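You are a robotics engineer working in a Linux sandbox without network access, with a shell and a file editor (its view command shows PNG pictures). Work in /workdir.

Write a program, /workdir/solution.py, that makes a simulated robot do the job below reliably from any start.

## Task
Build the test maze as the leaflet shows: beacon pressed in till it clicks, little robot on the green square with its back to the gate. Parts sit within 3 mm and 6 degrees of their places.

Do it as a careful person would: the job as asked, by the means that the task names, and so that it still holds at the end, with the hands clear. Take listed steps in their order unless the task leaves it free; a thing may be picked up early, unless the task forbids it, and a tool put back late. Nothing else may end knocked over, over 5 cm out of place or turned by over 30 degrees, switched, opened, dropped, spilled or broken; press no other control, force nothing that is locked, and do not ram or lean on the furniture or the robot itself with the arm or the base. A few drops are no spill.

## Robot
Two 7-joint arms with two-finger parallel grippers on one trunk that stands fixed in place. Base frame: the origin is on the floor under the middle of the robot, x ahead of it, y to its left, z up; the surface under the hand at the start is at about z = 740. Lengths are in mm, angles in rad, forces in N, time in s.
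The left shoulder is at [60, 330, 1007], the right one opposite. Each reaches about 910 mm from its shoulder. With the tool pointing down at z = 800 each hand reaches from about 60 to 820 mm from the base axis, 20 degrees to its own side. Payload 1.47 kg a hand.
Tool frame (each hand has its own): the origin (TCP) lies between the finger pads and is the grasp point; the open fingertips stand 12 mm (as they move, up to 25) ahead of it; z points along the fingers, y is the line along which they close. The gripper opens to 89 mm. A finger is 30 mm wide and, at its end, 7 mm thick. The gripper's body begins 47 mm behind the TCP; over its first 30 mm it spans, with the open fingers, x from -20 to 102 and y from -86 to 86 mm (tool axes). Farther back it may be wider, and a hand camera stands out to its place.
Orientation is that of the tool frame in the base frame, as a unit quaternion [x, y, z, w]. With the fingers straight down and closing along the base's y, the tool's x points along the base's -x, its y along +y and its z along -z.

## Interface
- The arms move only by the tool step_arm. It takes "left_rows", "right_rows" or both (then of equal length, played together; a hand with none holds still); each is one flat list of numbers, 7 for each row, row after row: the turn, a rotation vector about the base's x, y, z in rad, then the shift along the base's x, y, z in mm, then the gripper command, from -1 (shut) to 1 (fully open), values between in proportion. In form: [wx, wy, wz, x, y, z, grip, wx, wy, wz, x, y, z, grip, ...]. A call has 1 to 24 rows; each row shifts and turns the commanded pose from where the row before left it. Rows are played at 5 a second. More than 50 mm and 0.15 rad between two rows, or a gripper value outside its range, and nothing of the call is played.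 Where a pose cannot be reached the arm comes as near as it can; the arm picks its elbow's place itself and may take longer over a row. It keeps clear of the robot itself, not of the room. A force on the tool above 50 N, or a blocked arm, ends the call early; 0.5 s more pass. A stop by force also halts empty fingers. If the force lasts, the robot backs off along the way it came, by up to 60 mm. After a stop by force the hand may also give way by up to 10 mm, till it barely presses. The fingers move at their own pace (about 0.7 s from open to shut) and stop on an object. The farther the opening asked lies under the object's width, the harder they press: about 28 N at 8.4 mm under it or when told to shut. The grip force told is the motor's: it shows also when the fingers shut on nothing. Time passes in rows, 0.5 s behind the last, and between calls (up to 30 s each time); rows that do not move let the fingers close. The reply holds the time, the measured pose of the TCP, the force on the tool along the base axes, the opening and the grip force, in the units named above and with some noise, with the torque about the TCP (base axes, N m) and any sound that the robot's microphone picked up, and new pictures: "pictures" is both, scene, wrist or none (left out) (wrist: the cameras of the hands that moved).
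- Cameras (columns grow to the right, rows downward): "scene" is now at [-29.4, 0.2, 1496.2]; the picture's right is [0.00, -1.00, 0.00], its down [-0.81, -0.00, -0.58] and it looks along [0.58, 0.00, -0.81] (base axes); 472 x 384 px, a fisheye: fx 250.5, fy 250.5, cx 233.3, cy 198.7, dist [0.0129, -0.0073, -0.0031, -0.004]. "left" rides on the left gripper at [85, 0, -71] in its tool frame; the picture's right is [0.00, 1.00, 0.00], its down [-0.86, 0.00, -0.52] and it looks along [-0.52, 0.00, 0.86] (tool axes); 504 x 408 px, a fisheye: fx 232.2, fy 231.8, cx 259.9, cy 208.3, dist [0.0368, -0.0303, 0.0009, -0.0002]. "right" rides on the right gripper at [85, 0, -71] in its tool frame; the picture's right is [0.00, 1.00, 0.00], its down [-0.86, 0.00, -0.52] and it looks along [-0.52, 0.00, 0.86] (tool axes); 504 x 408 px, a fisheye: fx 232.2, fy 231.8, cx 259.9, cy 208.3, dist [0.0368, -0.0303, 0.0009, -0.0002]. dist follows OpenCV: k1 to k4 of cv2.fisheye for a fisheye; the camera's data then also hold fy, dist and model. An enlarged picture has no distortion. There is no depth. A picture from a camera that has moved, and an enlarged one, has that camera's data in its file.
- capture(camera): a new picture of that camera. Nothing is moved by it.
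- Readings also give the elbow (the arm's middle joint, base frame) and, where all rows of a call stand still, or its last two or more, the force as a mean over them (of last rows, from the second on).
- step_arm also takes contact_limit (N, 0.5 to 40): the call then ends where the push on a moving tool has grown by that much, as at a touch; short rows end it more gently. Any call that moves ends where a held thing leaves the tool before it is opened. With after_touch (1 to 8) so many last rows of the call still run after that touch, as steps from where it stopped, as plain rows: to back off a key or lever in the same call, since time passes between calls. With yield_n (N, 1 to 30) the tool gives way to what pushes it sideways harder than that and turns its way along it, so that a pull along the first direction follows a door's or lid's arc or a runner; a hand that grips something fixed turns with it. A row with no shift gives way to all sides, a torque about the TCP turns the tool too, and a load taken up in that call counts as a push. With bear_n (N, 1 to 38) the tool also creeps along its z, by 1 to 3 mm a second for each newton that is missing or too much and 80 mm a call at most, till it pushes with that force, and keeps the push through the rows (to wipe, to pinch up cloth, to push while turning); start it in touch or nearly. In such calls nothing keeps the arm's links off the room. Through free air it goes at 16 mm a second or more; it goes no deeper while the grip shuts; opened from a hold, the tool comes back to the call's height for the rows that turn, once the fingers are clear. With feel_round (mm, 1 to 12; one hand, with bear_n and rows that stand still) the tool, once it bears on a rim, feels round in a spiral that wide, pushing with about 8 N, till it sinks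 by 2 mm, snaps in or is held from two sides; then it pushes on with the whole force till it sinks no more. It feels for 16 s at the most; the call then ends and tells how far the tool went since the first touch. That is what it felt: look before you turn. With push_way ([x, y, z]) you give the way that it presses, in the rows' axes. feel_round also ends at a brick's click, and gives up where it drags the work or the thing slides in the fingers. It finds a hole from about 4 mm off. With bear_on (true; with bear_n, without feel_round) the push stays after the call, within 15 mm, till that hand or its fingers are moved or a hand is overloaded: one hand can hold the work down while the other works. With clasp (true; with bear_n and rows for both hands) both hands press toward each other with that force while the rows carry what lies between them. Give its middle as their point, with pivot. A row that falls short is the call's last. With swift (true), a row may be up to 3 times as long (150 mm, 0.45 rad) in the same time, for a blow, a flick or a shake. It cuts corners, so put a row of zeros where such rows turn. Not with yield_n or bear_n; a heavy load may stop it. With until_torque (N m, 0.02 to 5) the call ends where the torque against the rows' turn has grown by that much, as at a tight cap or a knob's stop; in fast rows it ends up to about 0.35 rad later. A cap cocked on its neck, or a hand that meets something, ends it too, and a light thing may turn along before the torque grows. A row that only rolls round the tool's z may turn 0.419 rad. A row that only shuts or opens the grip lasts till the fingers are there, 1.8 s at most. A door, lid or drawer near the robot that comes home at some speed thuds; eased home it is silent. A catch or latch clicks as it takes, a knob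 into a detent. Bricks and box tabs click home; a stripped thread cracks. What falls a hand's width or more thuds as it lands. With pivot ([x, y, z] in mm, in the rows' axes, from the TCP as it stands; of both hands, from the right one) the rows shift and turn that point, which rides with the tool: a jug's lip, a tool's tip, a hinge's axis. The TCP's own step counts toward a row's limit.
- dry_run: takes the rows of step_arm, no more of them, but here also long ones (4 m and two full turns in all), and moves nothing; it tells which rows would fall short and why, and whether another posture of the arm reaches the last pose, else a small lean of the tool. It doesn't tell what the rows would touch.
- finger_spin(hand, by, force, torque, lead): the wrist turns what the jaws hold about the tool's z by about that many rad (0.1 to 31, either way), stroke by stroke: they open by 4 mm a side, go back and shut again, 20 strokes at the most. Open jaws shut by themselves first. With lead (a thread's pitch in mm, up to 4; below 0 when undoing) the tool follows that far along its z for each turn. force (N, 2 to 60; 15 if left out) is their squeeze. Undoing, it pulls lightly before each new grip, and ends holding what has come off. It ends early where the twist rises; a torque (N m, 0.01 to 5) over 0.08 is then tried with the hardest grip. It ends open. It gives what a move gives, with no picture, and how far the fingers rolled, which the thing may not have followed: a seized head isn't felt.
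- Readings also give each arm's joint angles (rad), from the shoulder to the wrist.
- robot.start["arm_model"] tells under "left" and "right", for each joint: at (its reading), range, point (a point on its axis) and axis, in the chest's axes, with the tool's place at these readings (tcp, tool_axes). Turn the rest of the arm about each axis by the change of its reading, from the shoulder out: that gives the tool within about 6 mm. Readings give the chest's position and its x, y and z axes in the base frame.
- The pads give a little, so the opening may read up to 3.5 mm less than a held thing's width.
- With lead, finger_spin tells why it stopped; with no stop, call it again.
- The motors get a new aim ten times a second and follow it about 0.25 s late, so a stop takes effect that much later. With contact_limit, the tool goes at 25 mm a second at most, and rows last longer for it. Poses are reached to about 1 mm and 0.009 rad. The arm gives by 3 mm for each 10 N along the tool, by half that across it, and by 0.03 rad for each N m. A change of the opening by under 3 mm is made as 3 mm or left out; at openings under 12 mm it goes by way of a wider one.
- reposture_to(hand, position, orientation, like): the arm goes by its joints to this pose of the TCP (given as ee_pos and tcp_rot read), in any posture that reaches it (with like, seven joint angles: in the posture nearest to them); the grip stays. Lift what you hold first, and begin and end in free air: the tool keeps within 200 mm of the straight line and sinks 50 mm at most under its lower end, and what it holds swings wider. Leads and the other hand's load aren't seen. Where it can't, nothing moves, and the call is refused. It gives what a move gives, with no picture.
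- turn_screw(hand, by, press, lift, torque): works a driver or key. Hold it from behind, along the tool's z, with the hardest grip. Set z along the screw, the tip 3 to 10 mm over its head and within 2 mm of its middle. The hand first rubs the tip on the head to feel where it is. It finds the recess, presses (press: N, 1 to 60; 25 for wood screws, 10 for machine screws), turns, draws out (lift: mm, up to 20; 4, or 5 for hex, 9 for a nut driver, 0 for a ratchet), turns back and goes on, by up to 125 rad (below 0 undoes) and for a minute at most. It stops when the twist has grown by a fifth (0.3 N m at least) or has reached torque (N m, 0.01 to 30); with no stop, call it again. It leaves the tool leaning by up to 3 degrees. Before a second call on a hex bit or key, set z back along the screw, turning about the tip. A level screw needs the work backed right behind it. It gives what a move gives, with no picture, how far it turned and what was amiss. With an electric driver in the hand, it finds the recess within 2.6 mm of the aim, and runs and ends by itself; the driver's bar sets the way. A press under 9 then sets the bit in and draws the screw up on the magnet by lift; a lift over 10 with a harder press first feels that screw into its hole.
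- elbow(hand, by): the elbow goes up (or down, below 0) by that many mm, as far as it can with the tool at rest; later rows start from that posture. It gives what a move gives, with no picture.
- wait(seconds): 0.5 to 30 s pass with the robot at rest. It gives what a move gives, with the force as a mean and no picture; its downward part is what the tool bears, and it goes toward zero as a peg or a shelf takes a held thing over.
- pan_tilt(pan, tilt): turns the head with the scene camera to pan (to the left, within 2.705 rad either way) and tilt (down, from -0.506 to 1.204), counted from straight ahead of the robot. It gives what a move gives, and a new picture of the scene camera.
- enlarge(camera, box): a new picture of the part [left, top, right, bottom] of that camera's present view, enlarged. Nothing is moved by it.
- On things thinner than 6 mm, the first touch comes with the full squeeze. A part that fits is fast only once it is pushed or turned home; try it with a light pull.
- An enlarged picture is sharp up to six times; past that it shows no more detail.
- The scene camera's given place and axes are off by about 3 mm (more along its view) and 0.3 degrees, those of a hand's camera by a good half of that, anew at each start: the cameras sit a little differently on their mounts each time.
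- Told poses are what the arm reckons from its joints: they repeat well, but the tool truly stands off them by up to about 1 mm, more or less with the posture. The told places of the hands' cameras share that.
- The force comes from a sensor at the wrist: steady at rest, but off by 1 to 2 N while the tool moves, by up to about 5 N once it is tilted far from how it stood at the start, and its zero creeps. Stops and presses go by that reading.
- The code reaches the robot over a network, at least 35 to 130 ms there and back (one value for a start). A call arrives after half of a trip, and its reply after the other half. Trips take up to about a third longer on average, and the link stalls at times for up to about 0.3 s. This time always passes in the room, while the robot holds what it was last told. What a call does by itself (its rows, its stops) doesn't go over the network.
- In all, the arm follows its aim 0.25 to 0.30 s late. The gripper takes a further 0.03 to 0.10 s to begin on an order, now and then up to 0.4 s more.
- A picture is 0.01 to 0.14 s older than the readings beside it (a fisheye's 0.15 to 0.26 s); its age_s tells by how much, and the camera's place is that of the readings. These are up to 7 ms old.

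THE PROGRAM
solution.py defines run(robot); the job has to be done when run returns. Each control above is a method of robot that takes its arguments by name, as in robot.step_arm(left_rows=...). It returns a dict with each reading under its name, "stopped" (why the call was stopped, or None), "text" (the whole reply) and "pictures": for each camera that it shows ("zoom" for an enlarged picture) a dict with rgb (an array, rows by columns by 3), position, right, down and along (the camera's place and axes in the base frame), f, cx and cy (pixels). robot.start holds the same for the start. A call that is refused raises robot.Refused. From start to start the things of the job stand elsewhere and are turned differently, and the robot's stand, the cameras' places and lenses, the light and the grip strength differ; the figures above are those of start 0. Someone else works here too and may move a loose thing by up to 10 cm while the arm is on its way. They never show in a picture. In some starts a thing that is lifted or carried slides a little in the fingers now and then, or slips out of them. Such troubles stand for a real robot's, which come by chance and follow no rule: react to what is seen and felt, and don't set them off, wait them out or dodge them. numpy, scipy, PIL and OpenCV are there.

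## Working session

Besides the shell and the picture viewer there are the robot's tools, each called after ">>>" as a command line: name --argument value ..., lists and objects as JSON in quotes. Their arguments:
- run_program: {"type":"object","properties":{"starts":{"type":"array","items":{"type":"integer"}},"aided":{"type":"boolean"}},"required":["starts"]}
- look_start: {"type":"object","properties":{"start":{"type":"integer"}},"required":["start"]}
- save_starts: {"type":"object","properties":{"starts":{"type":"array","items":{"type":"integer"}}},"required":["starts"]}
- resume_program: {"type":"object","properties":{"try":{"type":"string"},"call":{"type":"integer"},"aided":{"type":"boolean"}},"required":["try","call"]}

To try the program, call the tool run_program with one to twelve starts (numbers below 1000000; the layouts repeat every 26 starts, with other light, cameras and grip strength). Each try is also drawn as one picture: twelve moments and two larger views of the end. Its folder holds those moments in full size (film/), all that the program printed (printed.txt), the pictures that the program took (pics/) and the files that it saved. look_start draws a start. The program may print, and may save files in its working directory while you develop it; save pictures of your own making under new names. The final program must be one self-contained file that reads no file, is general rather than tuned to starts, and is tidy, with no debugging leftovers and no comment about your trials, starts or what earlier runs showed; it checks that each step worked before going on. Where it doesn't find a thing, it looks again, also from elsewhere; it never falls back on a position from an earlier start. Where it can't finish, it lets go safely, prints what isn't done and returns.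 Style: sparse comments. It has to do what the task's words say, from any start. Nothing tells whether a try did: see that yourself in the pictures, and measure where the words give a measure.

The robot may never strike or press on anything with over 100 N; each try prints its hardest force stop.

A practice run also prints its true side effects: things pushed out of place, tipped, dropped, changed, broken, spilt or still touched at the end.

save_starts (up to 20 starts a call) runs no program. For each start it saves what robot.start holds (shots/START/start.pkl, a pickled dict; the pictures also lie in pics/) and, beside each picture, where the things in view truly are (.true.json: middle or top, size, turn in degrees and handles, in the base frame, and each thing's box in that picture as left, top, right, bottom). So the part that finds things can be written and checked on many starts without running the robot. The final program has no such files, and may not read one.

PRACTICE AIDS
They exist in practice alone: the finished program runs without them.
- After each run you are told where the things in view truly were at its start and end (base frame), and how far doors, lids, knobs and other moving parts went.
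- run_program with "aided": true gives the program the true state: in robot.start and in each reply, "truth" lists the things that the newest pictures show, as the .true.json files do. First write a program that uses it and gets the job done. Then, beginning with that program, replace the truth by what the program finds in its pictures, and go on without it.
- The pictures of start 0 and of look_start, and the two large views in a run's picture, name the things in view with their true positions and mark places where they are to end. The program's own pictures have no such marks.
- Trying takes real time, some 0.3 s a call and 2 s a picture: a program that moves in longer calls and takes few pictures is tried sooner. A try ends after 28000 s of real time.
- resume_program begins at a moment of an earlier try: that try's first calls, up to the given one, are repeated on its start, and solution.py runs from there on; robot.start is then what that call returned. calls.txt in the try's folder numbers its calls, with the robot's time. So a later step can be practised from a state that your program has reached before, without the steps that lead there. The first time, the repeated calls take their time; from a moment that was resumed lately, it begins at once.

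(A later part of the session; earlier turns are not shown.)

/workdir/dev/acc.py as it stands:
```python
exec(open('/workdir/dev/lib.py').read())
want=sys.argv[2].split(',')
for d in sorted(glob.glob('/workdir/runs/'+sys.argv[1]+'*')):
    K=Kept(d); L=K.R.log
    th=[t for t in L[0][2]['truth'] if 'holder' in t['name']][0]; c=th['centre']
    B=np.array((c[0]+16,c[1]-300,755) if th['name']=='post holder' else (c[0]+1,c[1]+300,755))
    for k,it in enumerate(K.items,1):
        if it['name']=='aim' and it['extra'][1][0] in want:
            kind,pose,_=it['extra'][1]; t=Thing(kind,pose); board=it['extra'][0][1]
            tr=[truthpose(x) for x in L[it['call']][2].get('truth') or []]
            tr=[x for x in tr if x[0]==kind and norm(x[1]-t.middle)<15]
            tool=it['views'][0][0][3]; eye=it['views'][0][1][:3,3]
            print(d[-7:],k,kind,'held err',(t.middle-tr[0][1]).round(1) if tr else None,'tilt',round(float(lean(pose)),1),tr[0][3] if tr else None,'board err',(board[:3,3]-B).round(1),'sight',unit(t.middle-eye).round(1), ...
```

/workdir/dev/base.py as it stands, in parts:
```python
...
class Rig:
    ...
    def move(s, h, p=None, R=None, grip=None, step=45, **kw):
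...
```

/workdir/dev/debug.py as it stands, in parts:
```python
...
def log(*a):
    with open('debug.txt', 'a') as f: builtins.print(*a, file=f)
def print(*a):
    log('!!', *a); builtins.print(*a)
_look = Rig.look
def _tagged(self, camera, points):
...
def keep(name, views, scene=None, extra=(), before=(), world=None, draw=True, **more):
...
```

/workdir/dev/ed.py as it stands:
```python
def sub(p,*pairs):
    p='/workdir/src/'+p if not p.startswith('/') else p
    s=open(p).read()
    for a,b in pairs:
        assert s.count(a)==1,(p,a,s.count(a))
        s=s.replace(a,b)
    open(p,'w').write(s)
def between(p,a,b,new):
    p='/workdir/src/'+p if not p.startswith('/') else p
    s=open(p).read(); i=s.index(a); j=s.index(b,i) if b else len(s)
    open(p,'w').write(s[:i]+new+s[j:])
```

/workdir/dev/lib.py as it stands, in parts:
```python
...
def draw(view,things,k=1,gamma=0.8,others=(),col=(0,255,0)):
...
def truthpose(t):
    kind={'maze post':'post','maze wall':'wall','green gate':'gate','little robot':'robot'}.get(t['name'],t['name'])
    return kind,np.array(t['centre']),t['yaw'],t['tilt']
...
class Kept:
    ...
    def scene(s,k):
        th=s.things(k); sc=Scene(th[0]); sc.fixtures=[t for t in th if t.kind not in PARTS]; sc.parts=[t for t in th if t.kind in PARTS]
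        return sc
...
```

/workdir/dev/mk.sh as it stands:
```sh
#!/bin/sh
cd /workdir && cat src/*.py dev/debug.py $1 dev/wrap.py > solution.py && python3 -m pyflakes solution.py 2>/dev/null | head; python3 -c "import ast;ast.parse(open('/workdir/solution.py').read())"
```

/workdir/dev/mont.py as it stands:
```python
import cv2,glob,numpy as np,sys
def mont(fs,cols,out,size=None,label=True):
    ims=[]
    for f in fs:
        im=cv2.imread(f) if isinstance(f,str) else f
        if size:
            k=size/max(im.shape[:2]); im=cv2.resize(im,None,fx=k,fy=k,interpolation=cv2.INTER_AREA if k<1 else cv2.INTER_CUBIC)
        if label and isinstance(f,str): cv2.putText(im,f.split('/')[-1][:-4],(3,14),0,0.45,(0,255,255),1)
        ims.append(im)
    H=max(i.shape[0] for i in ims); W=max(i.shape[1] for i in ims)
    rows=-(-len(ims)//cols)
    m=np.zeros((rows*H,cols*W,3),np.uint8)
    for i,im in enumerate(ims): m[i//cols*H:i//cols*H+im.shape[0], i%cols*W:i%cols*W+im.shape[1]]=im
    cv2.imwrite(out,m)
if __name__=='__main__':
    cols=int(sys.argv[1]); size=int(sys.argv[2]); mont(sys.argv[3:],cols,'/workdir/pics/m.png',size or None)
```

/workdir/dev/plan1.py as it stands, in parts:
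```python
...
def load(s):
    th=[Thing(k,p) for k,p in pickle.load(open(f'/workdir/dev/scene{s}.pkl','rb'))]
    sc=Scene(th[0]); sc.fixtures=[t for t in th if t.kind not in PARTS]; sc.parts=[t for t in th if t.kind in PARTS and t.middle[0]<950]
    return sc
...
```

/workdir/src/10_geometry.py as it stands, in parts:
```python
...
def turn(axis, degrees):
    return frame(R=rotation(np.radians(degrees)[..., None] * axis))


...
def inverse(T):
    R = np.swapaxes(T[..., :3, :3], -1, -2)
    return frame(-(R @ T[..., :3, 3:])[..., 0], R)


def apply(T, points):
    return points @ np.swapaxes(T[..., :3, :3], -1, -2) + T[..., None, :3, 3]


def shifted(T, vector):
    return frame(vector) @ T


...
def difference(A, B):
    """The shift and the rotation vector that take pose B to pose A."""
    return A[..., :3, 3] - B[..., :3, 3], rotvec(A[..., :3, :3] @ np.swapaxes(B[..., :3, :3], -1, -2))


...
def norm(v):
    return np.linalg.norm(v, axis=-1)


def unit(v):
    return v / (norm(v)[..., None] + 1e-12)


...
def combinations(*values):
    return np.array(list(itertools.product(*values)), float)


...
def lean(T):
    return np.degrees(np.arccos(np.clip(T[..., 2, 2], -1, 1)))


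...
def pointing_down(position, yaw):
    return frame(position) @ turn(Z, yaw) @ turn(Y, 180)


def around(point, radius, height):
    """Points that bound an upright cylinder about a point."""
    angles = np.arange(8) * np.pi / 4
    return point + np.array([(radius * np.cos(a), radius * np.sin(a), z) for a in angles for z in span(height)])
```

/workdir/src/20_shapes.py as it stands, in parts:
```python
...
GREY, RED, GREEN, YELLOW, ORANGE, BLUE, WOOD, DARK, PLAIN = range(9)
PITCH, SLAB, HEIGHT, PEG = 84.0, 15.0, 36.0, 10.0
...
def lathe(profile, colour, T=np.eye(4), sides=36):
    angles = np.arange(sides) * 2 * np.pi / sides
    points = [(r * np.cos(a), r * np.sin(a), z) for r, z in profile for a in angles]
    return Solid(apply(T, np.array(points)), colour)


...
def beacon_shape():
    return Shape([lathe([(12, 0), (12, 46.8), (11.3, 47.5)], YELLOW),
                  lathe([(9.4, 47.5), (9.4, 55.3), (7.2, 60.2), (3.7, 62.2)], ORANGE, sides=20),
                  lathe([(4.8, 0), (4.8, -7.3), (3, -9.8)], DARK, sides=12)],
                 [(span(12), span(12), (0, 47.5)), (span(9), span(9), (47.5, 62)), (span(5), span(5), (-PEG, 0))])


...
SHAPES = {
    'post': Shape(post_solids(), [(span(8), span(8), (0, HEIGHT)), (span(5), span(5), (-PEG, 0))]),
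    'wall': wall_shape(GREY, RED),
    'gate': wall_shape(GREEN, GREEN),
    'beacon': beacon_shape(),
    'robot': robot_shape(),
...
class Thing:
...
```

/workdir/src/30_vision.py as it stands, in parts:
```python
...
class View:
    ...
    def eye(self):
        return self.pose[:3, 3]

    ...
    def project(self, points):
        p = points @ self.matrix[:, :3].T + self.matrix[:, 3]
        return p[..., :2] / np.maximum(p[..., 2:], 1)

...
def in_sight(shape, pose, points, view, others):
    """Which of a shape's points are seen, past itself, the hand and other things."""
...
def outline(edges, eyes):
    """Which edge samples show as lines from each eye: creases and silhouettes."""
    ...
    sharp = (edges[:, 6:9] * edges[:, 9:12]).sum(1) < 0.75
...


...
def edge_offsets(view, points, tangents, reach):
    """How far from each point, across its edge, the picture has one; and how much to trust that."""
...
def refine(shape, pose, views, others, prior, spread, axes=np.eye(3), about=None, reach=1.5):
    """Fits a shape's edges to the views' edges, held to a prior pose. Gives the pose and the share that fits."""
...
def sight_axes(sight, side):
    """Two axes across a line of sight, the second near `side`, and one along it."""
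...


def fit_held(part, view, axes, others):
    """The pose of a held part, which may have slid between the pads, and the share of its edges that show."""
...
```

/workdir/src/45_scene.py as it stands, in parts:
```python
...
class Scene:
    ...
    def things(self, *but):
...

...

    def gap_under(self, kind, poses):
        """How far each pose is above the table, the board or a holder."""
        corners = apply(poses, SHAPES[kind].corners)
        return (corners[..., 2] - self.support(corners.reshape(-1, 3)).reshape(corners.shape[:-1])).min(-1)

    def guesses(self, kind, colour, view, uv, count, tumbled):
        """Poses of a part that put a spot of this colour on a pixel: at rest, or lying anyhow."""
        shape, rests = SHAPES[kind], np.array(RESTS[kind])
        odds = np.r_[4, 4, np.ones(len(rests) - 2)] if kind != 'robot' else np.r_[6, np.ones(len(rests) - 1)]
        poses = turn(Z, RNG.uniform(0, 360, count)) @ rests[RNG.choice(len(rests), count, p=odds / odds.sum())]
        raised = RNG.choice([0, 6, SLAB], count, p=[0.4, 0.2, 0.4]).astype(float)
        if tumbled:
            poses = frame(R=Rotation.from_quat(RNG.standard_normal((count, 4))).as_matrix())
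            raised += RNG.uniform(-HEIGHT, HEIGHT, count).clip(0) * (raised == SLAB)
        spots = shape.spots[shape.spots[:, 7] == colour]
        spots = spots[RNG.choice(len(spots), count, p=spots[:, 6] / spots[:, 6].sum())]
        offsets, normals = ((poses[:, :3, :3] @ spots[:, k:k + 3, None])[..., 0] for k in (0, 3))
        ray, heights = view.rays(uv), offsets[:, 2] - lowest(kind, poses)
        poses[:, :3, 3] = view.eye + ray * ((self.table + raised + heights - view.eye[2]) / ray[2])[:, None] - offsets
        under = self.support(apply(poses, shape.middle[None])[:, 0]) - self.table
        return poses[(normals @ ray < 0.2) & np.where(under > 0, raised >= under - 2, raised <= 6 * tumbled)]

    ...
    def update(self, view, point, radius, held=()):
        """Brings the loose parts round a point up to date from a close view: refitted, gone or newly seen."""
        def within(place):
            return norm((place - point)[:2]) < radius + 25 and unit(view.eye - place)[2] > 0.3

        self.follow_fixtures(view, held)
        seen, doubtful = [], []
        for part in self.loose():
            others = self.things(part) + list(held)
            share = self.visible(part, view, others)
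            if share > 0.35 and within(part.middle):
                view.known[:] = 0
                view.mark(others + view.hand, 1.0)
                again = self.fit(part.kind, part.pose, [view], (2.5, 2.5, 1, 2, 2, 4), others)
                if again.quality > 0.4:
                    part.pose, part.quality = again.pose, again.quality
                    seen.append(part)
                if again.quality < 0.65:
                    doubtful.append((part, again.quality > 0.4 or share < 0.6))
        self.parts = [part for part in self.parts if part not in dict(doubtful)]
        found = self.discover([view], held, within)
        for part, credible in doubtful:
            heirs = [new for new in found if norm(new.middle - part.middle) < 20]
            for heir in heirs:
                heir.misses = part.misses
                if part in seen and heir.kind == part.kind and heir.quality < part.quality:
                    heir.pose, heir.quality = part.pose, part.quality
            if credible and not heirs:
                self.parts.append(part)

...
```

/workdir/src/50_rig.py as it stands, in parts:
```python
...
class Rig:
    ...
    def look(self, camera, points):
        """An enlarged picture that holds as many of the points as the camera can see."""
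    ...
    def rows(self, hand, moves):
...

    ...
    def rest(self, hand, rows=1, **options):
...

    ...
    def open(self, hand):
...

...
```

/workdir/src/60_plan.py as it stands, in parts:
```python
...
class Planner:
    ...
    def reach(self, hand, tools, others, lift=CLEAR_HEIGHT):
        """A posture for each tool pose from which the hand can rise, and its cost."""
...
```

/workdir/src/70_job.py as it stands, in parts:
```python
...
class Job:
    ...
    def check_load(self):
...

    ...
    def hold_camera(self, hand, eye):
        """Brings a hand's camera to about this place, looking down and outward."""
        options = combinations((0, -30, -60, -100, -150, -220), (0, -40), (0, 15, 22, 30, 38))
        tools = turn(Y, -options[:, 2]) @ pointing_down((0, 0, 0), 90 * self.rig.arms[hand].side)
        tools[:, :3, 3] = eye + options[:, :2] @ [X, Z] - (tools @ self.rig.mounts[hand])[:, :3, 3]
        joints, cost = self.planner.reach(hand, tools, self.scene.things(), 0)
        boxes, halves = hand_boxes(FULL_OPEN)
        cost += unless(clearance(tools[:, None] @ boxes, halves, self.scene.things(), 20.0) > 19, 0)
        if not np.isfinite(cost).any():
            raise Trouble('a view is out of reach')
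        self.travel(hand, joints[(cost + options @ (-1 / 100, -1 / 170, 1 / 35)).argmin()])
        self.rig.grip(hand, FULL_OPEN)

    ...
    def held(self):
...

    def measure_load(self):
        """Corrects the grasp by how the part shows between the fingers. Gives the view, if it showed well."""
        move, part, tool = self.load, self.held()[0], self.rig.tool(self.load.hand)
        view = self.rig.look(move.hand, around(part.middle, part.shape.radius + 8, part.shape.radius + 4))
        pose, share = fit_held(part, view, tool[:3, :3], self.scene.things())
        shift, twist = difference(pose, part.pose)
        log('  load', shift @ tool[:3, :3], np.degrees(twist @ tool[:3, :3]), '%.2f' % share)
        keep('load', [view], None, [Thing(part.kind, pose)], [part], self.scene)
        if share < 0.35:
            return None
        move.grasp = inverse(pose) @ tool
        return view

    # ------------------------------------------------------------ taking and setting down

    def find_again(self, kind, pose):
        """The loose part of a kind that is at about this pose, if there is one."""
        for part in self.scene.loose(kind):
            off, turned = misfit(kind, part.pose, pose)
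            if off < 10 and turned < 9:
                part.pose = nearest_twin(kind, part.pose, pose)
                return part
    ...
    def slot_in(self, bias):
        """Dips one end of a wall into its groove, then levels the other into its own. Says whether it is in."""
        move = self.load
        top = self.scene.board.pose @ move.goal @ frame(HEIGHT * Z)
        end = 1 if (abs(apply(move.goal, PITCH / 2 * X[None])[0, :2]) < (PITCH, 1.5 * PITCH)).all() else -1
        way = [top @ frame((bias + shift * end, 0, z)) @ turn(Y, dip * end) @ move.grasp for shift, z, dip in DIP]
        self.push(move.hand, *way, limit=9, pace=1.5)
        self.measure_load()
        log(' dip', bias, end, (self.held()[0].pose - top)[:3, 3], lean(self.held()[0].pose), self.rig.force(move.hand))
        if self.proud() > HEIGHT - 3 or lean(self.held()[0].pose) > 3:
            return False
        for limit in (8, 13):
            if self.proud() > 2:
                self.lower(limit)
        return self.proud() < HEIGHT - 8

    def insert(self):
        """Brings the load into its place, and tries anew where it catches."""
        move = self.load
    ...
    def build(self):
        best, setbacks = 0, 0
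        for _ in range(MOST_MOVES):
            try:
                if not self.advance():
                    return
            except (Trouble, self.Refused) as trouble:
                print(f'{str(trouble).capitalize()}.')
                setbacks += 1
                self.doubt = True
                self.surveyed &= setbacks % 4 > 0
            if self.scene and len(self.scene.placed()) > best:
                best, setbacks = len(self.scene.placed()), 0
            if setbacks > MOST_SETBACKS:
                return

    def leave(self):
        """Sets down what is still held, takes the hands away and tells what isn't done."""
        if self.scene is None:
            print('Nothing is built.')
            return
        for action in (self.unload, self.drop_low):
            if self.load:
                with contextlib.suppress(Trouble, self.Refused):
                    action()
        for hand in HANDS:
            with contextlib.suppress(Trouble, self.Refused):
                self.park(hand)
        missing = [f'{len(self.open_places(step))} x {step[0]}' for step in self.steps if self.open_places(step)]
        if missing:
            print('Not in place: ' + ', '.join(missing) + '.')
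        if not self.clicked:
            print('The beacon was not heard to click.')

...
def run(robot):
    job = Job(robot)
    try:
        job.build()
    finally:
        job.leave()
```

```bash
cd /workdir && export OMP_NUM_THREADS=1 && cat > /tmp/e.py <<'E'
exec(open('/workdir/dev/ed.py').read())
between('70_job.py',"        options = combinations((0, -30, -60","        joints, cost = self.planner.reach(hand, tools, self.scene.things(), 0)",
"""        options = combinations((110, 60, 0, -30, -60, -100, -150, -220), (0, -40), (0, 15, 22, 30, 38), (0, 45, 90))
        tools = turn(Y, -options[:, 2]) @ pointing_down((0, 0, 0), (90 - options[:, 3]) * self.rig.arms[hand].side)
        tools[:, :3, 3] = eye + options[:, :2] @ [X, Z] - (tools @ self.rig.mounts[hand])[:, :3, 3]
""")
sub('70_job.py',("joints[(cost + options @ (-1 / 100, -1 / 170, 1 / 35)).argmin()]","joints[(cost + abs(options) @ (1 / 100, 1 / 170, 1 / 35, 1 / 20)).argmin()]"))
between('70_job.py',"        move, part, tool = self.load, self.held()[0], self.rig.tool(self.load.hand)\n        view = self.rig.look","    # ------------------------------------------------------------ taking",
"""        move = self.load
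        for _ in range(2):
            part, tool = self.held()[0], self.rig.tool(move.hand)
            view = self.rig.look(move.hand, around(part.middle, part.shape.radius + 8, part.shape.radius + 4))
            pose, share = fit_held(part, view, tool[:3, :3], self.scene.things())
            shift, twist = difference(pose, part.pose)
            log('  load', shift @ tool[:3, :3], np.degrees(twist @ tool[:3, :3]), '%.2f' % share)
            keep('load', [view], None, [Thing(part.kind, pose)], [part], self.scene)
            if share > 0.35:
                move.grasp = inverse(pose) @ tool
                return view
            self.rig.rest(move.hand, 3)
            self.check_load()
        return None

""")
between('45_scene.py',"    def gap_under(self","    def guesses(",
'''    def gap_under(self, kind, pose):
        """How far a part is above the table, the board or a holder; a peg may be in a hole of the last two."""
        corners = apply(pose, SHAPES[kind].corners)
        support = self.support(corners)
        gap = (corners[:, 2] - support).min()
        holed = kind in ('post', 'beacon') and lean(pose) < 10 and support.min() > self.table + PEG
        return gap + PEG * (holed and gap < -PEG / 2)

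''')
sub('45_scene.py',("""                if again.quality > 0.4:
                    part.pose, part.quality = again.pose, again.quality
                    seen.append(part)
                if again.quality < 0.65:
                    doubtful.append((part, again.quality > 0.4 or share < 0.6))
""","""                if again.quality > 0.3:
                    part.pose, part.quality = again.pose, again.quality
                    seen.append(part)
                if again.quality < 0.65:
                    doubtful.append((part, again.quality > 0.4 or share < 0.6))
"""))
s=open('/workdir/dev/acc.py').read()
s=s.replace("""    th=[t for t in L[0][2]['truth'] if 'holder' in t['name']][0]; c=th['centre']
""","""    ths=[t for l in L if isinstance(l[2],dict) for t in l[2].get('truth') or [] if 'holder' in t['name']]
    if not ths: continue
    th=ths[0]; c=th['centre']
""")
open('/workdir/dev/acc.py','w').write(s)
E
python3 /tmp/e.py; grep -n "gap_under" src/*.py dev/*.py; python3 dev/acc.py '02[45]' beacon
```

```text
src/45_scene.py:108:    def gap_under(self, kind, pose):
src/45_scene.py:161:            afloat, tipping = self.gap_under(kind, part.pose) > 3, level is None and kind != 'robot'
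src/45_scene.py:184:        shift = -self.gap_under(kind, pose) * sight / max(sight[2], 1)
start52 67 beacon held err [ 0.1 -1.2 -1.2] tilt 0.5 1 board err [ 0.4  0.3 -0.9] sight [-0.  -1.  -0.1] z 847
start52 69 beacon held err [-0.  -1.9 -1. ] tilt 1.1 0 board err [-0.1  0.  -0.8] sight [-0.  -1.  -0.1] z 796
start53 74 beacon held err [ 1.4 -0.2 -1.5] tilt 0.2 0 board err [ 0.4 -0.3 -1.6] sight [ 1.  -0.  -0.2] z 846
start53 76 beacon held err [ 2.1 -0.3 -1.5] tilt 0.4 1 board err [ 0.1  0.  -1.2] sight [ 1.  -0.  -0.2] z 796
start55 94 beacon held err [ 0.9 -0.3 -2.1] tilt 1.1 1 board err [ 0.3 -0.5 -1.7] sight [ 1. -0. -0.] z 847
start55 96 beacon held err [ 4.5 -0.1 -1.8] tilt 2.1 0 board err [ 0.3 -0.3 -1.1] sight [ 1. -0. -0.] z 795
start55 98 beacon held err [ 4.2 -0.3 -1.3] tilt 0.1 2 board err [ 0.3 -0.4 -0.5] sight [ 1. -0.  0.] z 796
start56 85 beacon held err [ 2.1 -0.2 -0.8] tilt 3.8 0 board err [ 0.3 -0.3 -1. ] sight [ 1.   0.  -0.1] z 847
start56 87 beacon held err [ 1.5 -0.2 -0.7] tilt 0.6 3 board err [-0.2 -0.5  0.3] sight [ 1.   0.  -0.1] z 794
start57 92 beacon held err [ 0.6  0.7 -1.1] tilt 0.5 1 board err [-0.2 -0.4 -0.5] sight [ 0.5  0.8 -0.5] z 846
start57 94 beacon held err [ 0.7  0.5 -0.9] tilt 0.4 0 board err [-0.2 -0.2 -0.8] sight [ 0.5  0.8 -0.5] z 795
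start58 79 beacon held err [-1.8 -3.5 -1.7] tilt 0.7 1 board err [-2.2 -0.3 -1.9] sight [-0. -1. -0.] z 847
start58 81 beacon held err [-1.9 -2.9 -1.6] tilt 0.2 0 board err [-2.7  0.1 -1.2] sight [-0. -1. -0.] z 794
start58 84 beacon held err [-1.7 -9.7 -1.1] tilt 10.2 17 board err [-2.7 -0.  -1.1] sight [-0. -1.  0.] z 790
start59 62 beacon held err [ 1.3  1.9 -2.8] tilt 0.5 1 board err [-0.4  1.1 -1.3] sight [ 0.5  0.8 -0.4] z 847
start59 64 beacon held err [ 1.   2.3 -2.2] tilt 0.3 0 board err [-0.1  1.1 -2.4] sight [ 0.5  0.8 -0.4] z 795
start60 90 beacon held err [ 1.5  0.1 -1.5] tilt 0.3 0 board err [ 0.2 -0.1 -1.4] sight [ 1.   0.  -0.1] z 847
start60 92 beacon held err [ 1.9 -0.1 -1.3] tilt 0.2 0 board err [ 0.3 -0.1 -0.5] sight [ 1.   0.  -0.1] z 796
start61 101 beacon held err [ 1.4  1.  -1.7] tilt 1.5 0 board err [ 0.4 -0.4 -0.5] sight [ 0.8  0.5 -0.3] z 846
start61 103 beacon held err [ 1.1  0.3 -1.6] tilt 0.3 2 board err [-0.1 -0.  -1.6] sight [ 0.8  0.5 -0.3] z 795
start63 62 beacon held err [ 0.9  0.5 -1.5] tilt 0.5 0 board err [0.7 0.  0.5] sight [ 0.4 -0.  -0.9] z 848
start63 64 beacon held err [ 1.1 -0.1 -2. ] tilt 0.4 0 board err [ 0.8 -0.3  0.9] sight [ 0.4 -0.  -0.9] z 797
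start64 81 beacon held err [ 2.7  0.3 -1.5] tilt 3.3 0 board err [-0.1  0.2 -1.3] sight [ 1.   0.  -0.1] z 849
start64 83 beacon held err [ 2.  -0.3 -1. ] tilt 0.3 3 board err [ 0.2 -0.4 -0.3] sight [ 1.   0.  -0.1] z 795
start64 86 beacon held err [ 3.   0.4 -1.5] tilt 4.7 8 board err [ 0.2  0.2 -0.1] sight [ 1.   0.  -0.1] z 790
start64 88 beacon held err [ 2.9 -0.6 -1.6] tilt 0.4 3 board err [-0.2 -0.2 -0.2] sight [ 1.  0. -0.] z 795
```

```bash
cd /workdir && export OMP_NUM_THREADS=1 && cat > /tmp/a.py <<'E'
exec(open('/workdir/dev/lib.py').read())
ims=[]
for d,k in (('024_start55',95),('024_start55',97),('025_start58',80),('025_start64',82),('024_start53',75),('025_start59',63)):
    K=Kept(d); it=K.items[k-1]; assert it['name']=='load',it['name']
    v=K.view(k); t=K.things(k,'extra')[0]
    tr=[truthpose(x) for x in K.R.log[it['call']][2].get('truth') or [] if x['name']=='beacon']
    print(d,k,t.middle,tr, 'dist',norm(t.middle-v.eye), v.size)
    kk=650/v.size.max()
    cv2.imwrite(f'/tmp/b{d}{k}.png',draw(v,[t],kk,0.7)); ims.append(f'/tmp/b{d}{k}.png')
os.system('python3 dev/mont.py 3 660 '+' '.join(ims[:6]))
E
python3 /tmp/a.py
```

```text
024_start55 95 [754.47 174.93 795.24] [('beacon', array([750., 175., 797.]), -172.0, 0)] dist 137.0823826290081 [504 504]
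024_start55 97 [751.17 175.72 795.66] [('beacon', array([747., 176., 797.]), -172.0, 2)] dist 137.06039608394659 [504 504]
025_start58 80 [698.13 225.13 794.41] [('beacon', array([700., 228., 796.]), 91.0, 0)] dist 123.57251883933004 [504 504]
025_start64 82 [700.03 175.68 795.02] [('beacon', array([698., 176., 796.]), 82.0, 3)] dist 130.51749916077623 [504 504]
024_start53 75 [700.14 126.74 795.5 ] [('beacon', array([698., 127., 797.]), -171.0, 1)] dist 127.5173568493469 [504 504]
025_start59 63 [699.98 176.32 794.78] [('beacon', array([699., 174., 797.]), -120.0, 0)] dist 133.25780210075774 [504 504]
```

View /workdir/pics/m.png

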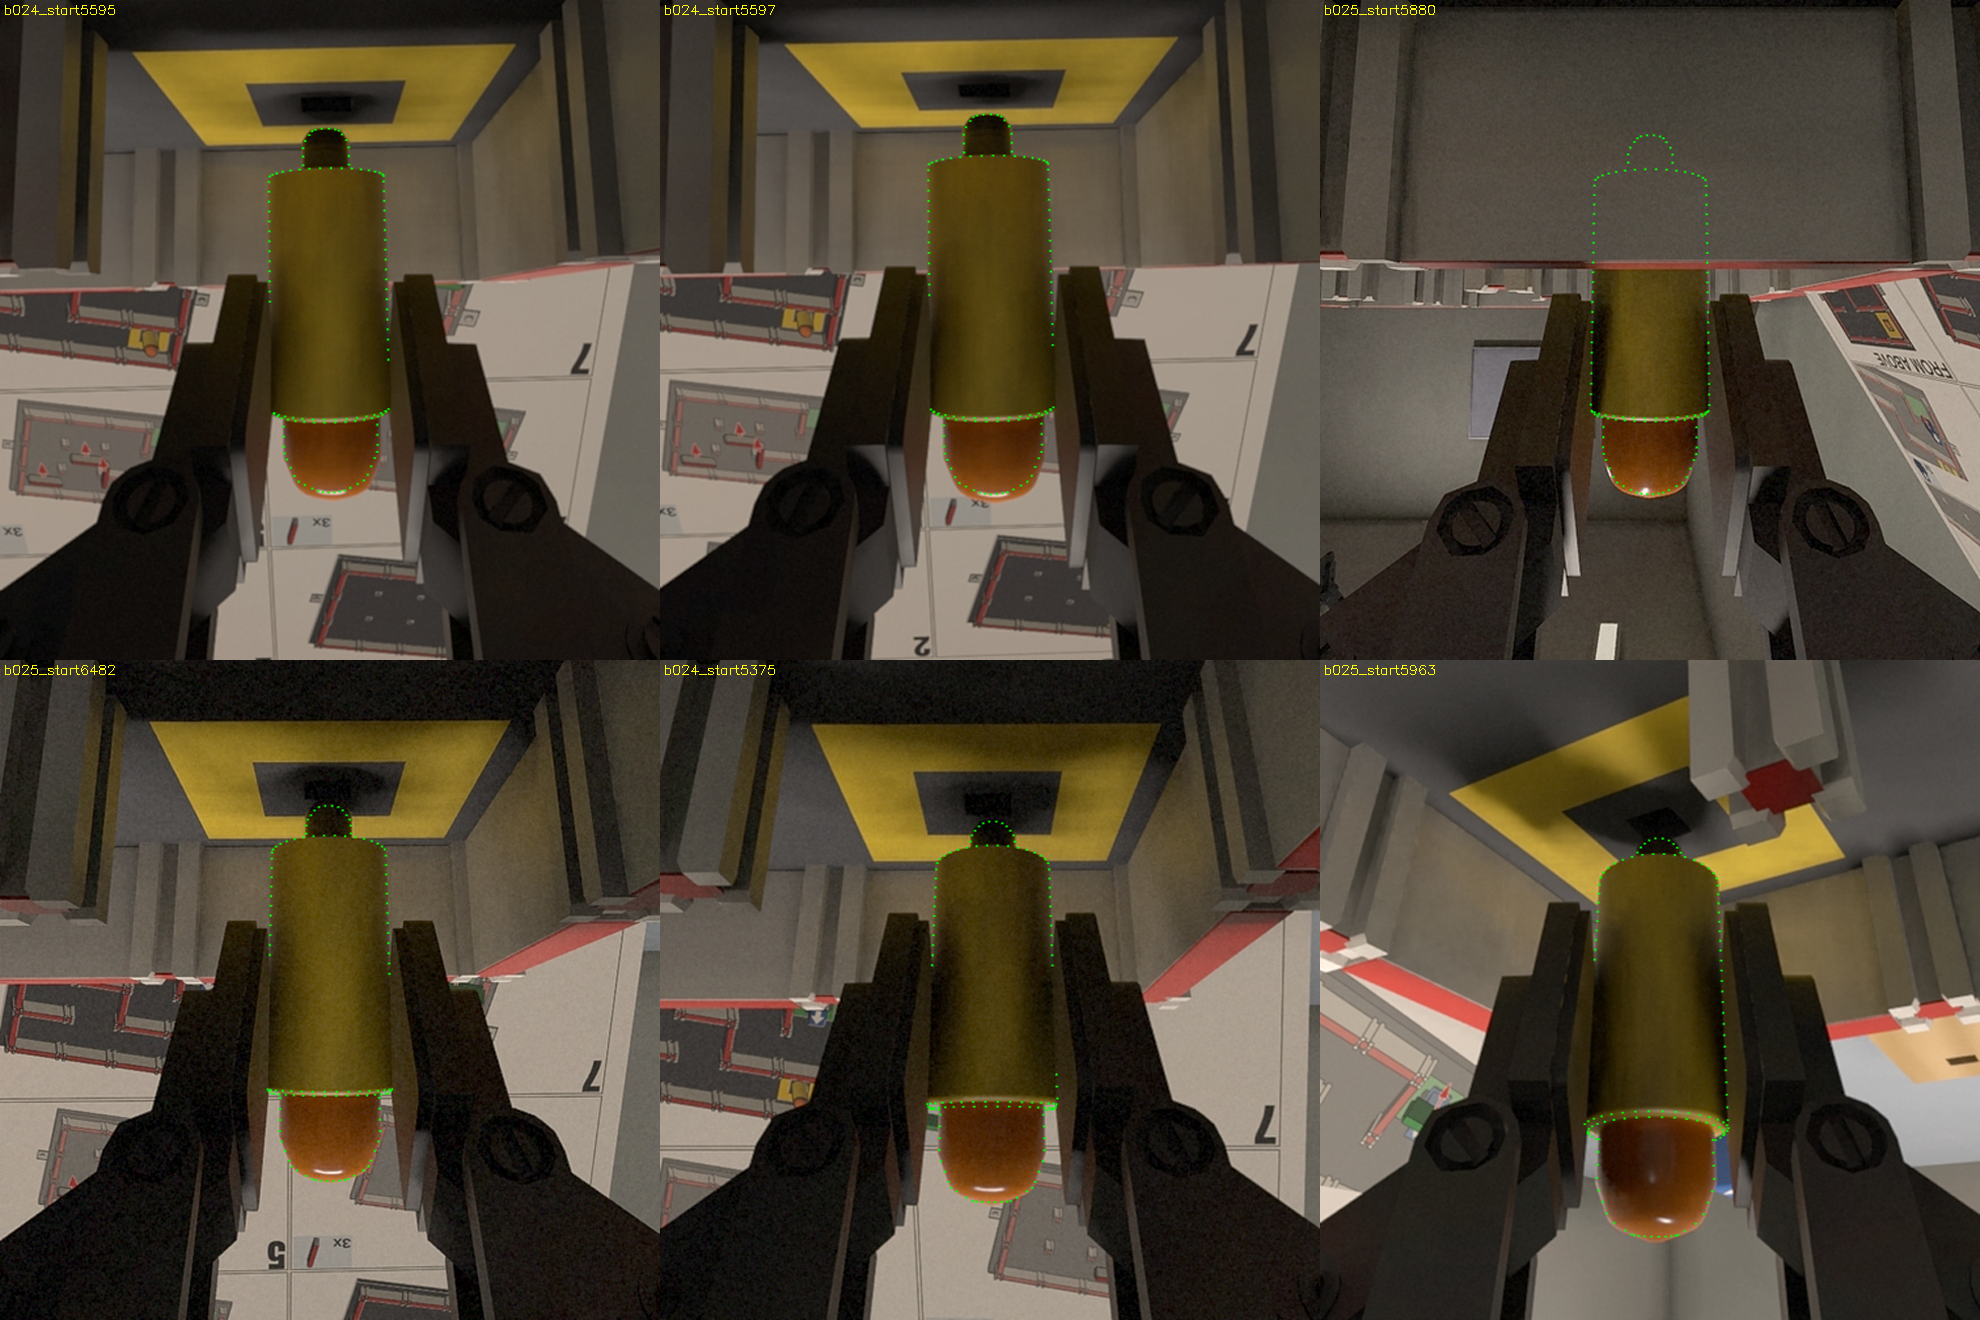

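```bash
cd /workdir && export OMP_NUM_THREADS=1 && cat > dev/beacon.py <<'E'
exec(open('/workdir/dev/lib.py').read())
shape=SHAPES['beacon']; rows=[]
for d in sorted(glob.glob('/workdir/runs/02[45]_*')):
    K=Kept(d)
    for k,it in enumerate(K.items,1):
        if it['name']=='load' and it['extra'][0][0]=='beacon':
            v=K.view(k); t=K.things(k,'extra')[0]; others=K.things(k)
            tr=[truthpose(x) for x in K.R.log[it['call']][2].get('truth') or [] if x['name']=='beacon']
            if not tr or norm(tr[0][1]-t.middle)>7: continue
            s=unit(t.middle-v.eye); 
            if abs(s@t.pose[:3,2])>0.55: continue
            err=(t.middle-tr[0][1]+(0,0,1.2))@s
            ax=sight_axes(s,v.tool[:3,1])
            free,sh=refine(shape,t.pose,[v],others,t.pose,(2,2,10,3,3,3),ax,reach=1.0)
            free,sh=refine(shape,free,[v],others,free,(2,2,10,3,3,3),ax,reach=1.0)
            ferr=(Thing('beacon',free).middle-tr[0][1]+(0,0,1.2))@s
            pose=shifted(t.pose,-err*s)
            pose,_=refine(shape,pose,[v],others,pose,(2,2,.01,.01,1,1),ax,reach=1.0)
            e=shape.edges[outline(shape.edges,apply(inverse(pose),v.eye[None]))[0]]; e=e[in_sight(shape,pose,e[:,:3],v,others)]
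            P=apply(pose,e[:,:3]); uv,across,off,st=edge_offsets(v,P,e[:,3:6]@pose[:3,:3].T,8)
            def mm(mask,dirs):
                mask=mask&(st>0.5)
                if mask.sum()<2: return np.nan
                sl=((v.project(P+0.01*dirs)-uv)*across).sum(1)*100
                return np.median((off/sl)[mask])
            z=e[:,2]; r=norm(e[:,:2]); rad=unit(e[:,:3]*(1,1,0))@pose[:3,:3].T; up=pose[:3,2]
            vert=abs(e[:,5])>0.99; flat=abs(e[:,5])<0.01; side=e[:,:3]@(pose[:3,:3].T@v.tool[:3,1]); 
            R=np.mean([mm(vert&(r>11)&(side*a>0),rad) for a in (-1,1)]); Rd=np.mean([mm(vert&(z>47)&(side*a>0),rad) for a in (-1,1)])
            front=(rad@s<-0.6)
            row=[err,ferr,R,Rd,mm(flat&(abs(z)<.1)&(r>11)&front,up),mm(flat&(abs(z-47.2)<.5)&(r>11)&front,up),mm((z>61.5),up),mm(z<-9.5,up),norm(t.middle-v.eye)]
            rows.append(row); print(d[-7:],k,np.round(row,2),'%.2f'%sh,K.R.log[it['call']][2].get('right_width'))
print(np.nanmedian(rows,0))
E
python3 dev/beacon.py; grep -h "grip 2[2-4]" runs/02[45]*/debug.txt | head -20; python3 -c "
import json,glob
for f in glob.glob('/workdir/shots/0/pics/*scene.true.json'):
    d=json.load(open(f)); d=d if isinstance(d,list) else d.get('things',d)
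    print([t for t in d if t['name']=='beacon'])"
```

```text
start52 66 [  1.22   0.91   0.03   0.17   0.48  -0.35  -0.02  -0.06 129.4 ] 0.71 None
start52 68 [  1.87   0.67  -0.27   0.19    nan  -0.29  -0.08    nan 129.11] 0.85 None
start52 70 [  2.38   0.65    nan   0.26    nan   0.05  -0.16    nan 129.13] 0.93 None
start53 63 [  0.41   1.16    nan    nan   0.6   -0.25   0.05    nan 112.87] 0.80 None
start53 64 [  0.97   1.3     nan    nan   0.85  -0.11   0.09    nan 112.92] 0.77 None
start53 73 [  1.4    1.49  -0.17  -0.03   0.55  -0.51  -0.32   0.06 127.51] 0.75 None
start53 75 [  2.16   2.16  -0.14  -0.13   0.35  -0.59  -0.77    nan 127.52] 0.69 None
start55 85 [  1.44   1.18  -0.01  -0.01   0.63  -0.22  -0.17   0.04 120.73] 0.77 None
start55 86 [  0.89   0.54   0.03   0.03   0.36  -0.45  -0.01  -0.03 120.68] 0.76 None
start55 93 [  0.95   2.53  -0.11  -0.06   1.17  -0.46  -0.13   0.85 133.45] 0.72 None
start55 95 [  4.47   4.4   -0.26  -0.08   1.17  -0.47  -0.04   0.12 137.08] 0.77 None
start55 97 [  4.17   4.05  -0.23  -0.11   0.99  -0.52   0.05  -0.07 137.06] 0.79 None
start56 72 [  1.06   0.93    nan    nan   0.46  -0.19    nan    nan 128.74] 0.72 None
start56 73 [  1.64   1.62    nan    nan   0.66  -0.08  -0.06    nan 128.66] 0.79 None
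start56 84 [  2.11   2.1   -0.02  -0.11   1.22   0.01  -0.06  -0.08 129.03] 0.83 None
start56 86 [  1.41   1.58  -0.06  -0.07   0.88  -0.01  -0.08    nan 129.07] 0.85 None
start56 88 [  1.79   1.84  -0.09  -0.11  -0.4    0.03  -0.04    nan 129.09] 0.86 None
start57 91 [  0.71   0.98  -0.05   0.1    0.49  -0.04  -0.22  -0.08 144.3 ] 0.85 None
start57 93 [  0.59   1.13  -0.04   0.09   0.14  -0.01  -0.33   2.52 144.39] 0.78 None
start58 78 [  3.5    3.23  -0.21  -0.04   1.51  -0.14  -0.16   1.11 123.59] 0.82 None
start58 80 [  2.88   3.64  -0.36  -0.01    nan  -0.06   0.07    nan 123.57] 0.92 None
start59 61 [  2.74   2.86  -0.15  -0.28   0.79  -0.28  -0.38   0.05 133.21] 0.66 None
start59 63 [  2.69   2.06  -0.18  -0.05   0.76  -0.05  -0.25    nan 133.26] 0.74 None
start60 89 [  1.51   1.32  -0.18  -0.07   0.55  -0.59  -0.14   0.37 126.83] 0.72 None
start60 91 [  1.94   2.14  -0.3    0.02   0.09  -0.59  -0.14  -1.27 126.87] 0.59 None
start61 92 [  0.68   0.59    nan    nan   0.16  -0.75   0.04  -0.21 114.82] 0.76 None
start61 93 [  1.81   1.53    nan    nan   0.87  -0.32   0.21  -1.19 114.83] 0.76 None
start61 100 [  1.77   1.48  -0.08  -0.13   0.89   0.02   0.02  -0.05 132.11] 0.78 None
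start61 102 [  1.23   0.51  -0.1   -0.11   0.19   0.02  -0.01    nan 132.09] 0.81 None
start64 62 [  1.11   1.08  -0.09  -0.17   0.32  -0.3   -0.17  -0.23 135.62] 0.69 None
start64 63 [  0.78   0.55   0.27   0.05   0.21  -0.13  -0.14  -0.01 135.59] 0.70 None
start64 80 [  2.69   2.45  -0.08  -0.11   1.31   0.    -0.17   0.33 130.53] 0.89 None
start64 82 [  1.99   1.8   -0.02  -0.12   0.96  -0.02  -0.25    nan 130.52] 0.89 None
start64 84 [  2.65   2.45  -0.04  -0.14   0.78  -0.36  -0.39    nan 130.8 ] 0.84 None
start64 85 [  3.03   2.82  -0.07  -0.14   0.22  -0.11  -0.23    nan 130.77] 0.85 None
start64 87 [  2.87   2.54  -0.08  -0.12   1.09  -0.17  -0.13   0.19 130.73] 0.81 None
[  1.78   1.56  -0.09  -0.07   0.63  -0.18  -0.13  -0.01 129.12]
  grip 23.9 [-0.4  0.6 -0.1]
  grip 23.8 [ 1.1  0.5 -0.2]
  grip 24.1 [0.8 0.1 1.3]
  grip 23.6 [0.2 0.2 0.1]
  grip 24.0 [-0.2  0.5  0.8]
  grip 23.6 [-0.1  0.3  0.9]
  grip 23.6 [0.1 0.5 1.3]
  grip 23.7 [-0.3 -0.1  0.3]
  grip 24.0 [0.6 0.7 0. ]
  grip 24.0 [0.2 0.2 0.2]
  grip 23.9 [0.5 0.2 0.4]
  grip 23.8 [-0.3 -0.4  0. ]
  grip 23.8 [-0.4 -0.1 -0.7]
  grip 23.6 [-1.  -0.5  0.9]
  grip 24.0 [0.2 0.4 0.7]
  grip 24.1 [-0.3 -0.1  0.1]
  grip 23.6 [-0.1 -0.6 -0.2]
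  grip 23.6 [-0.3 -0.4  0.4]
  grip 23.6 [-0.1  0.6  0.3]
[{'name': 'beacon', 'centre': [435.0, 416.0, 752.0], 'size': [24.0, 24.0, 72.0], 'yaw': -176.0, 'tilt': 90, 'foot_top_z': [740.0, 764.0], 'box': [116, 202, 125, 221]}]
```

```bash
cd /workdir && export OMP_NUM_THREADS=1 && cat > /tmp/e.py <<'E'
exec(open('/workdir/dev/ed.py').read())
sub('20_shapes.py',("lathe([(12, 0), (12, 46.8), (11.3, 47.5)], YELLOW)","lathe([(11.1, 0), (11.9, 0.8), (11.9, 46.6), (11.1, 47.4)], YELLOW)"),
("lathe([(9.4, 47.5), (9.4, 55.3), (7.2, 60.2), (3.7, 62.2)], ORANGE, sides=20)","lathe([(9.35, 47.4), (9.35, 55), (7.2, 60), (3.7, 62)], ORANGE, sides=20)"))
E
python3 /tmp/e.py; python3 dev/beacon.py | cut -c1-100
```

```text
start52 66 [  1.23  -0.98   0.1    0.26   0.08  -0.75   0.13   0.09 129.41] 0.80 None
start52 68 [  1.88   0.01  -0.15   0.25    nan  -0.74  -0.15    nan 129.12] 0.89 None
start52 70 [  2.39  -0.26    nan   0.32    nan   0.01  -0.17    nan 129.14] 0.97 None
start53 63 [  0.41  -0.33    nan    nan   0.43  -0.14   0.35    nan 112.87] 0.81 None
start53 64 [  0.97  -0.21    nan    nan   0.46  -0.31   0.07    nan 112.92] 0.69 None
start53 73 [  1.42   0.08  -0.14   0.04   0.13  -0.71   0.01   0.27 127.53] 0.82 None
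start53 75 [  2.18   0.8   -0.14  -0.05   0.26  -0.87  -0.24    nan 127.54] 0.71 None
start55 85 [  1.47  -0.15   0.08   0.03   0.02  -0.87   0.02   0.28 120.76] 0.79 None
start55 86 [  0.92  -0.73   0.14   0.1   -0.05  -0.87   0.35   0.36 120.7 ] 0.77 None
start55 93 [  0.95   1.24  -0.05  -0.02   0.62  -0.68  -0.32   0.47 133.45] 0.82 None
start55 95 [  4.47   2.3   -0.16   0.01   0.69  -0.7   -0.11  -0.08 137.08] 0.79 None
start55 97 [  4.16   2.05  -0.12  -0.04   0.55  -0.66  -0.07   0.61 137.06] 0.80 None
start56 72 [  1.07  -0.89    nan    nan   0.29  -0.32    nan    nan 128.74] 0.70 None
start56 73 [  1.64   0.28    nan    nan   0.33  -0.44   0.      nan 128.66] 0.73 None
start56 84 [  2.12   0.3    0.05  -0.07   0.66  -0.07  -0.14  -0.37 129.05] 0.81 None
start56 86 [  1.42  -0.14   0.02   0.01   0.42  -0.06  -0.02    nan 129.08] 0.84 None
start56 88 [  1.81  -0.    -0.09  -0.05   0.45  -0.04  -0.06    nan 129.1 ] 0.82 None
start57 91 [  0.76  -0.72   0.03   0.16  -0.04  -0.09   0.03   0.31 144.35] 0.78 None
start57 93 [  0.63  -1.01  -0.02   0.18  -0.01  -0.12  -0.01    nan 144.44] 0.77 None
start58 78 [  3.5    2.2   -0.15  -0.02   0.81  -0.7   -0.44   0.63 123.59] 0.88 None
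start58 80 [  2.89   1.82  -0.31   0.06    nan  -0.06   0.14    nan 123.57] 0.95 None
start59 61 [  2.78   1.41  -0.11  -0.23   0.2    0.02  -0.1   -0.06 133.25] 0.79 None
start59 63 [  2.73   1.26  -0.1   -0.19   0.19   0.07   0.03    nan 133.29] 0.80 None
start60 89 [  1.52  -0.07  -0.09   0.01   0.12  -0.71  -0.08   0.35 126.84] 0.80 None
start60 91 [  1.95   0.76  -0.2   -0.18   0.25  -0.69  -0.18  -0.69 126.88] 0.73 None
start61 92 [  0.68  -0.78    nan    nan   0.23  -0.31   0.6     nan 114.82] 0.74 None
start61 93 [  1.81  -0.1     nan    nan   0.41  -0.62   0.2   -1.3  114.83] 0.73 None
start61 100 [  1.8    0.19  -0.01  -0.09   0.23   0.     0.17  -0.04 132.14] 0.85 None
start61 102 [  1.26  -0.64  -0.08  -0.01   0.11   0.05   0.07    nan 132.12] 0.81 None
start64 62 [  1.13  -0.51  -0.01  -0.07   0.09  -0.8    0.12   0.19 135.64] 0.66 None
start64 63 [  0.8   -1.01   0.34   0.13  -0.08  -0.65   0.16   0.43 135.61] 0.61 None
start64 80 [  2.7    0.68   0.01  -0.06   0.77  -0.09  -0.24   0.1  130.54] 0.85 None
start64 82 [  2.     0.22   0.04  -0.08   0.56  -0.12  -0.12    nan 130.53] 0.85 None
start64 84 [  2.65   0.35   0.02  -0.07   0.74  -0.04  -0.09    nan 130.8 ] 0.82 None
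start64 85 [  3.04   0.69  -0.01  -0.08  -0.09  -0.08  -0.15    nan 130.77] 0.79 None
start64 87 [  2.88   0.56   0.03  -0.09   0.9   -0.04  -0.07   0.01 130.74] 0.83 None
[  1.8    0.05  -0.02  -0.02   0.26  -0.31  -0.02   0.19 129.13]
```

```bash
cd /workdir && export OMP_NUM_THREADS=1 && cat > /tmp/e.py <<'E'
exec(open('/workdir/dev/ed.py').read())
sub('70_job.py',("            except (Trouble, self.Refused) as trouble:\n                print(","            except Exception as trouble:\n                print("),
("""                with contextlib.suppress(Trouble, self.Refused):
                    action()""","""                with contextlib.suppress(Exception):
                    action()"""),
("""    try:
        job.build()
    finally:
        job.leave()""","""    job.build()
    job.leave()"""))
sub('/workdir/dev/debug.py',("    log('!!', *a); builtins.print(*a)\n","""    import sys, traceback
    e = sys.exc_info()[1]
    if e is not None and not isinstance(e, Trouble): log('EXC', traceback.format_exc()); a = ('EXC',) + a
    log('!!', *a); builtins.print(*a)
"""))
E
python3 /tmp/e.py; sh dev/mk.sh
```

```text
(no output)
```

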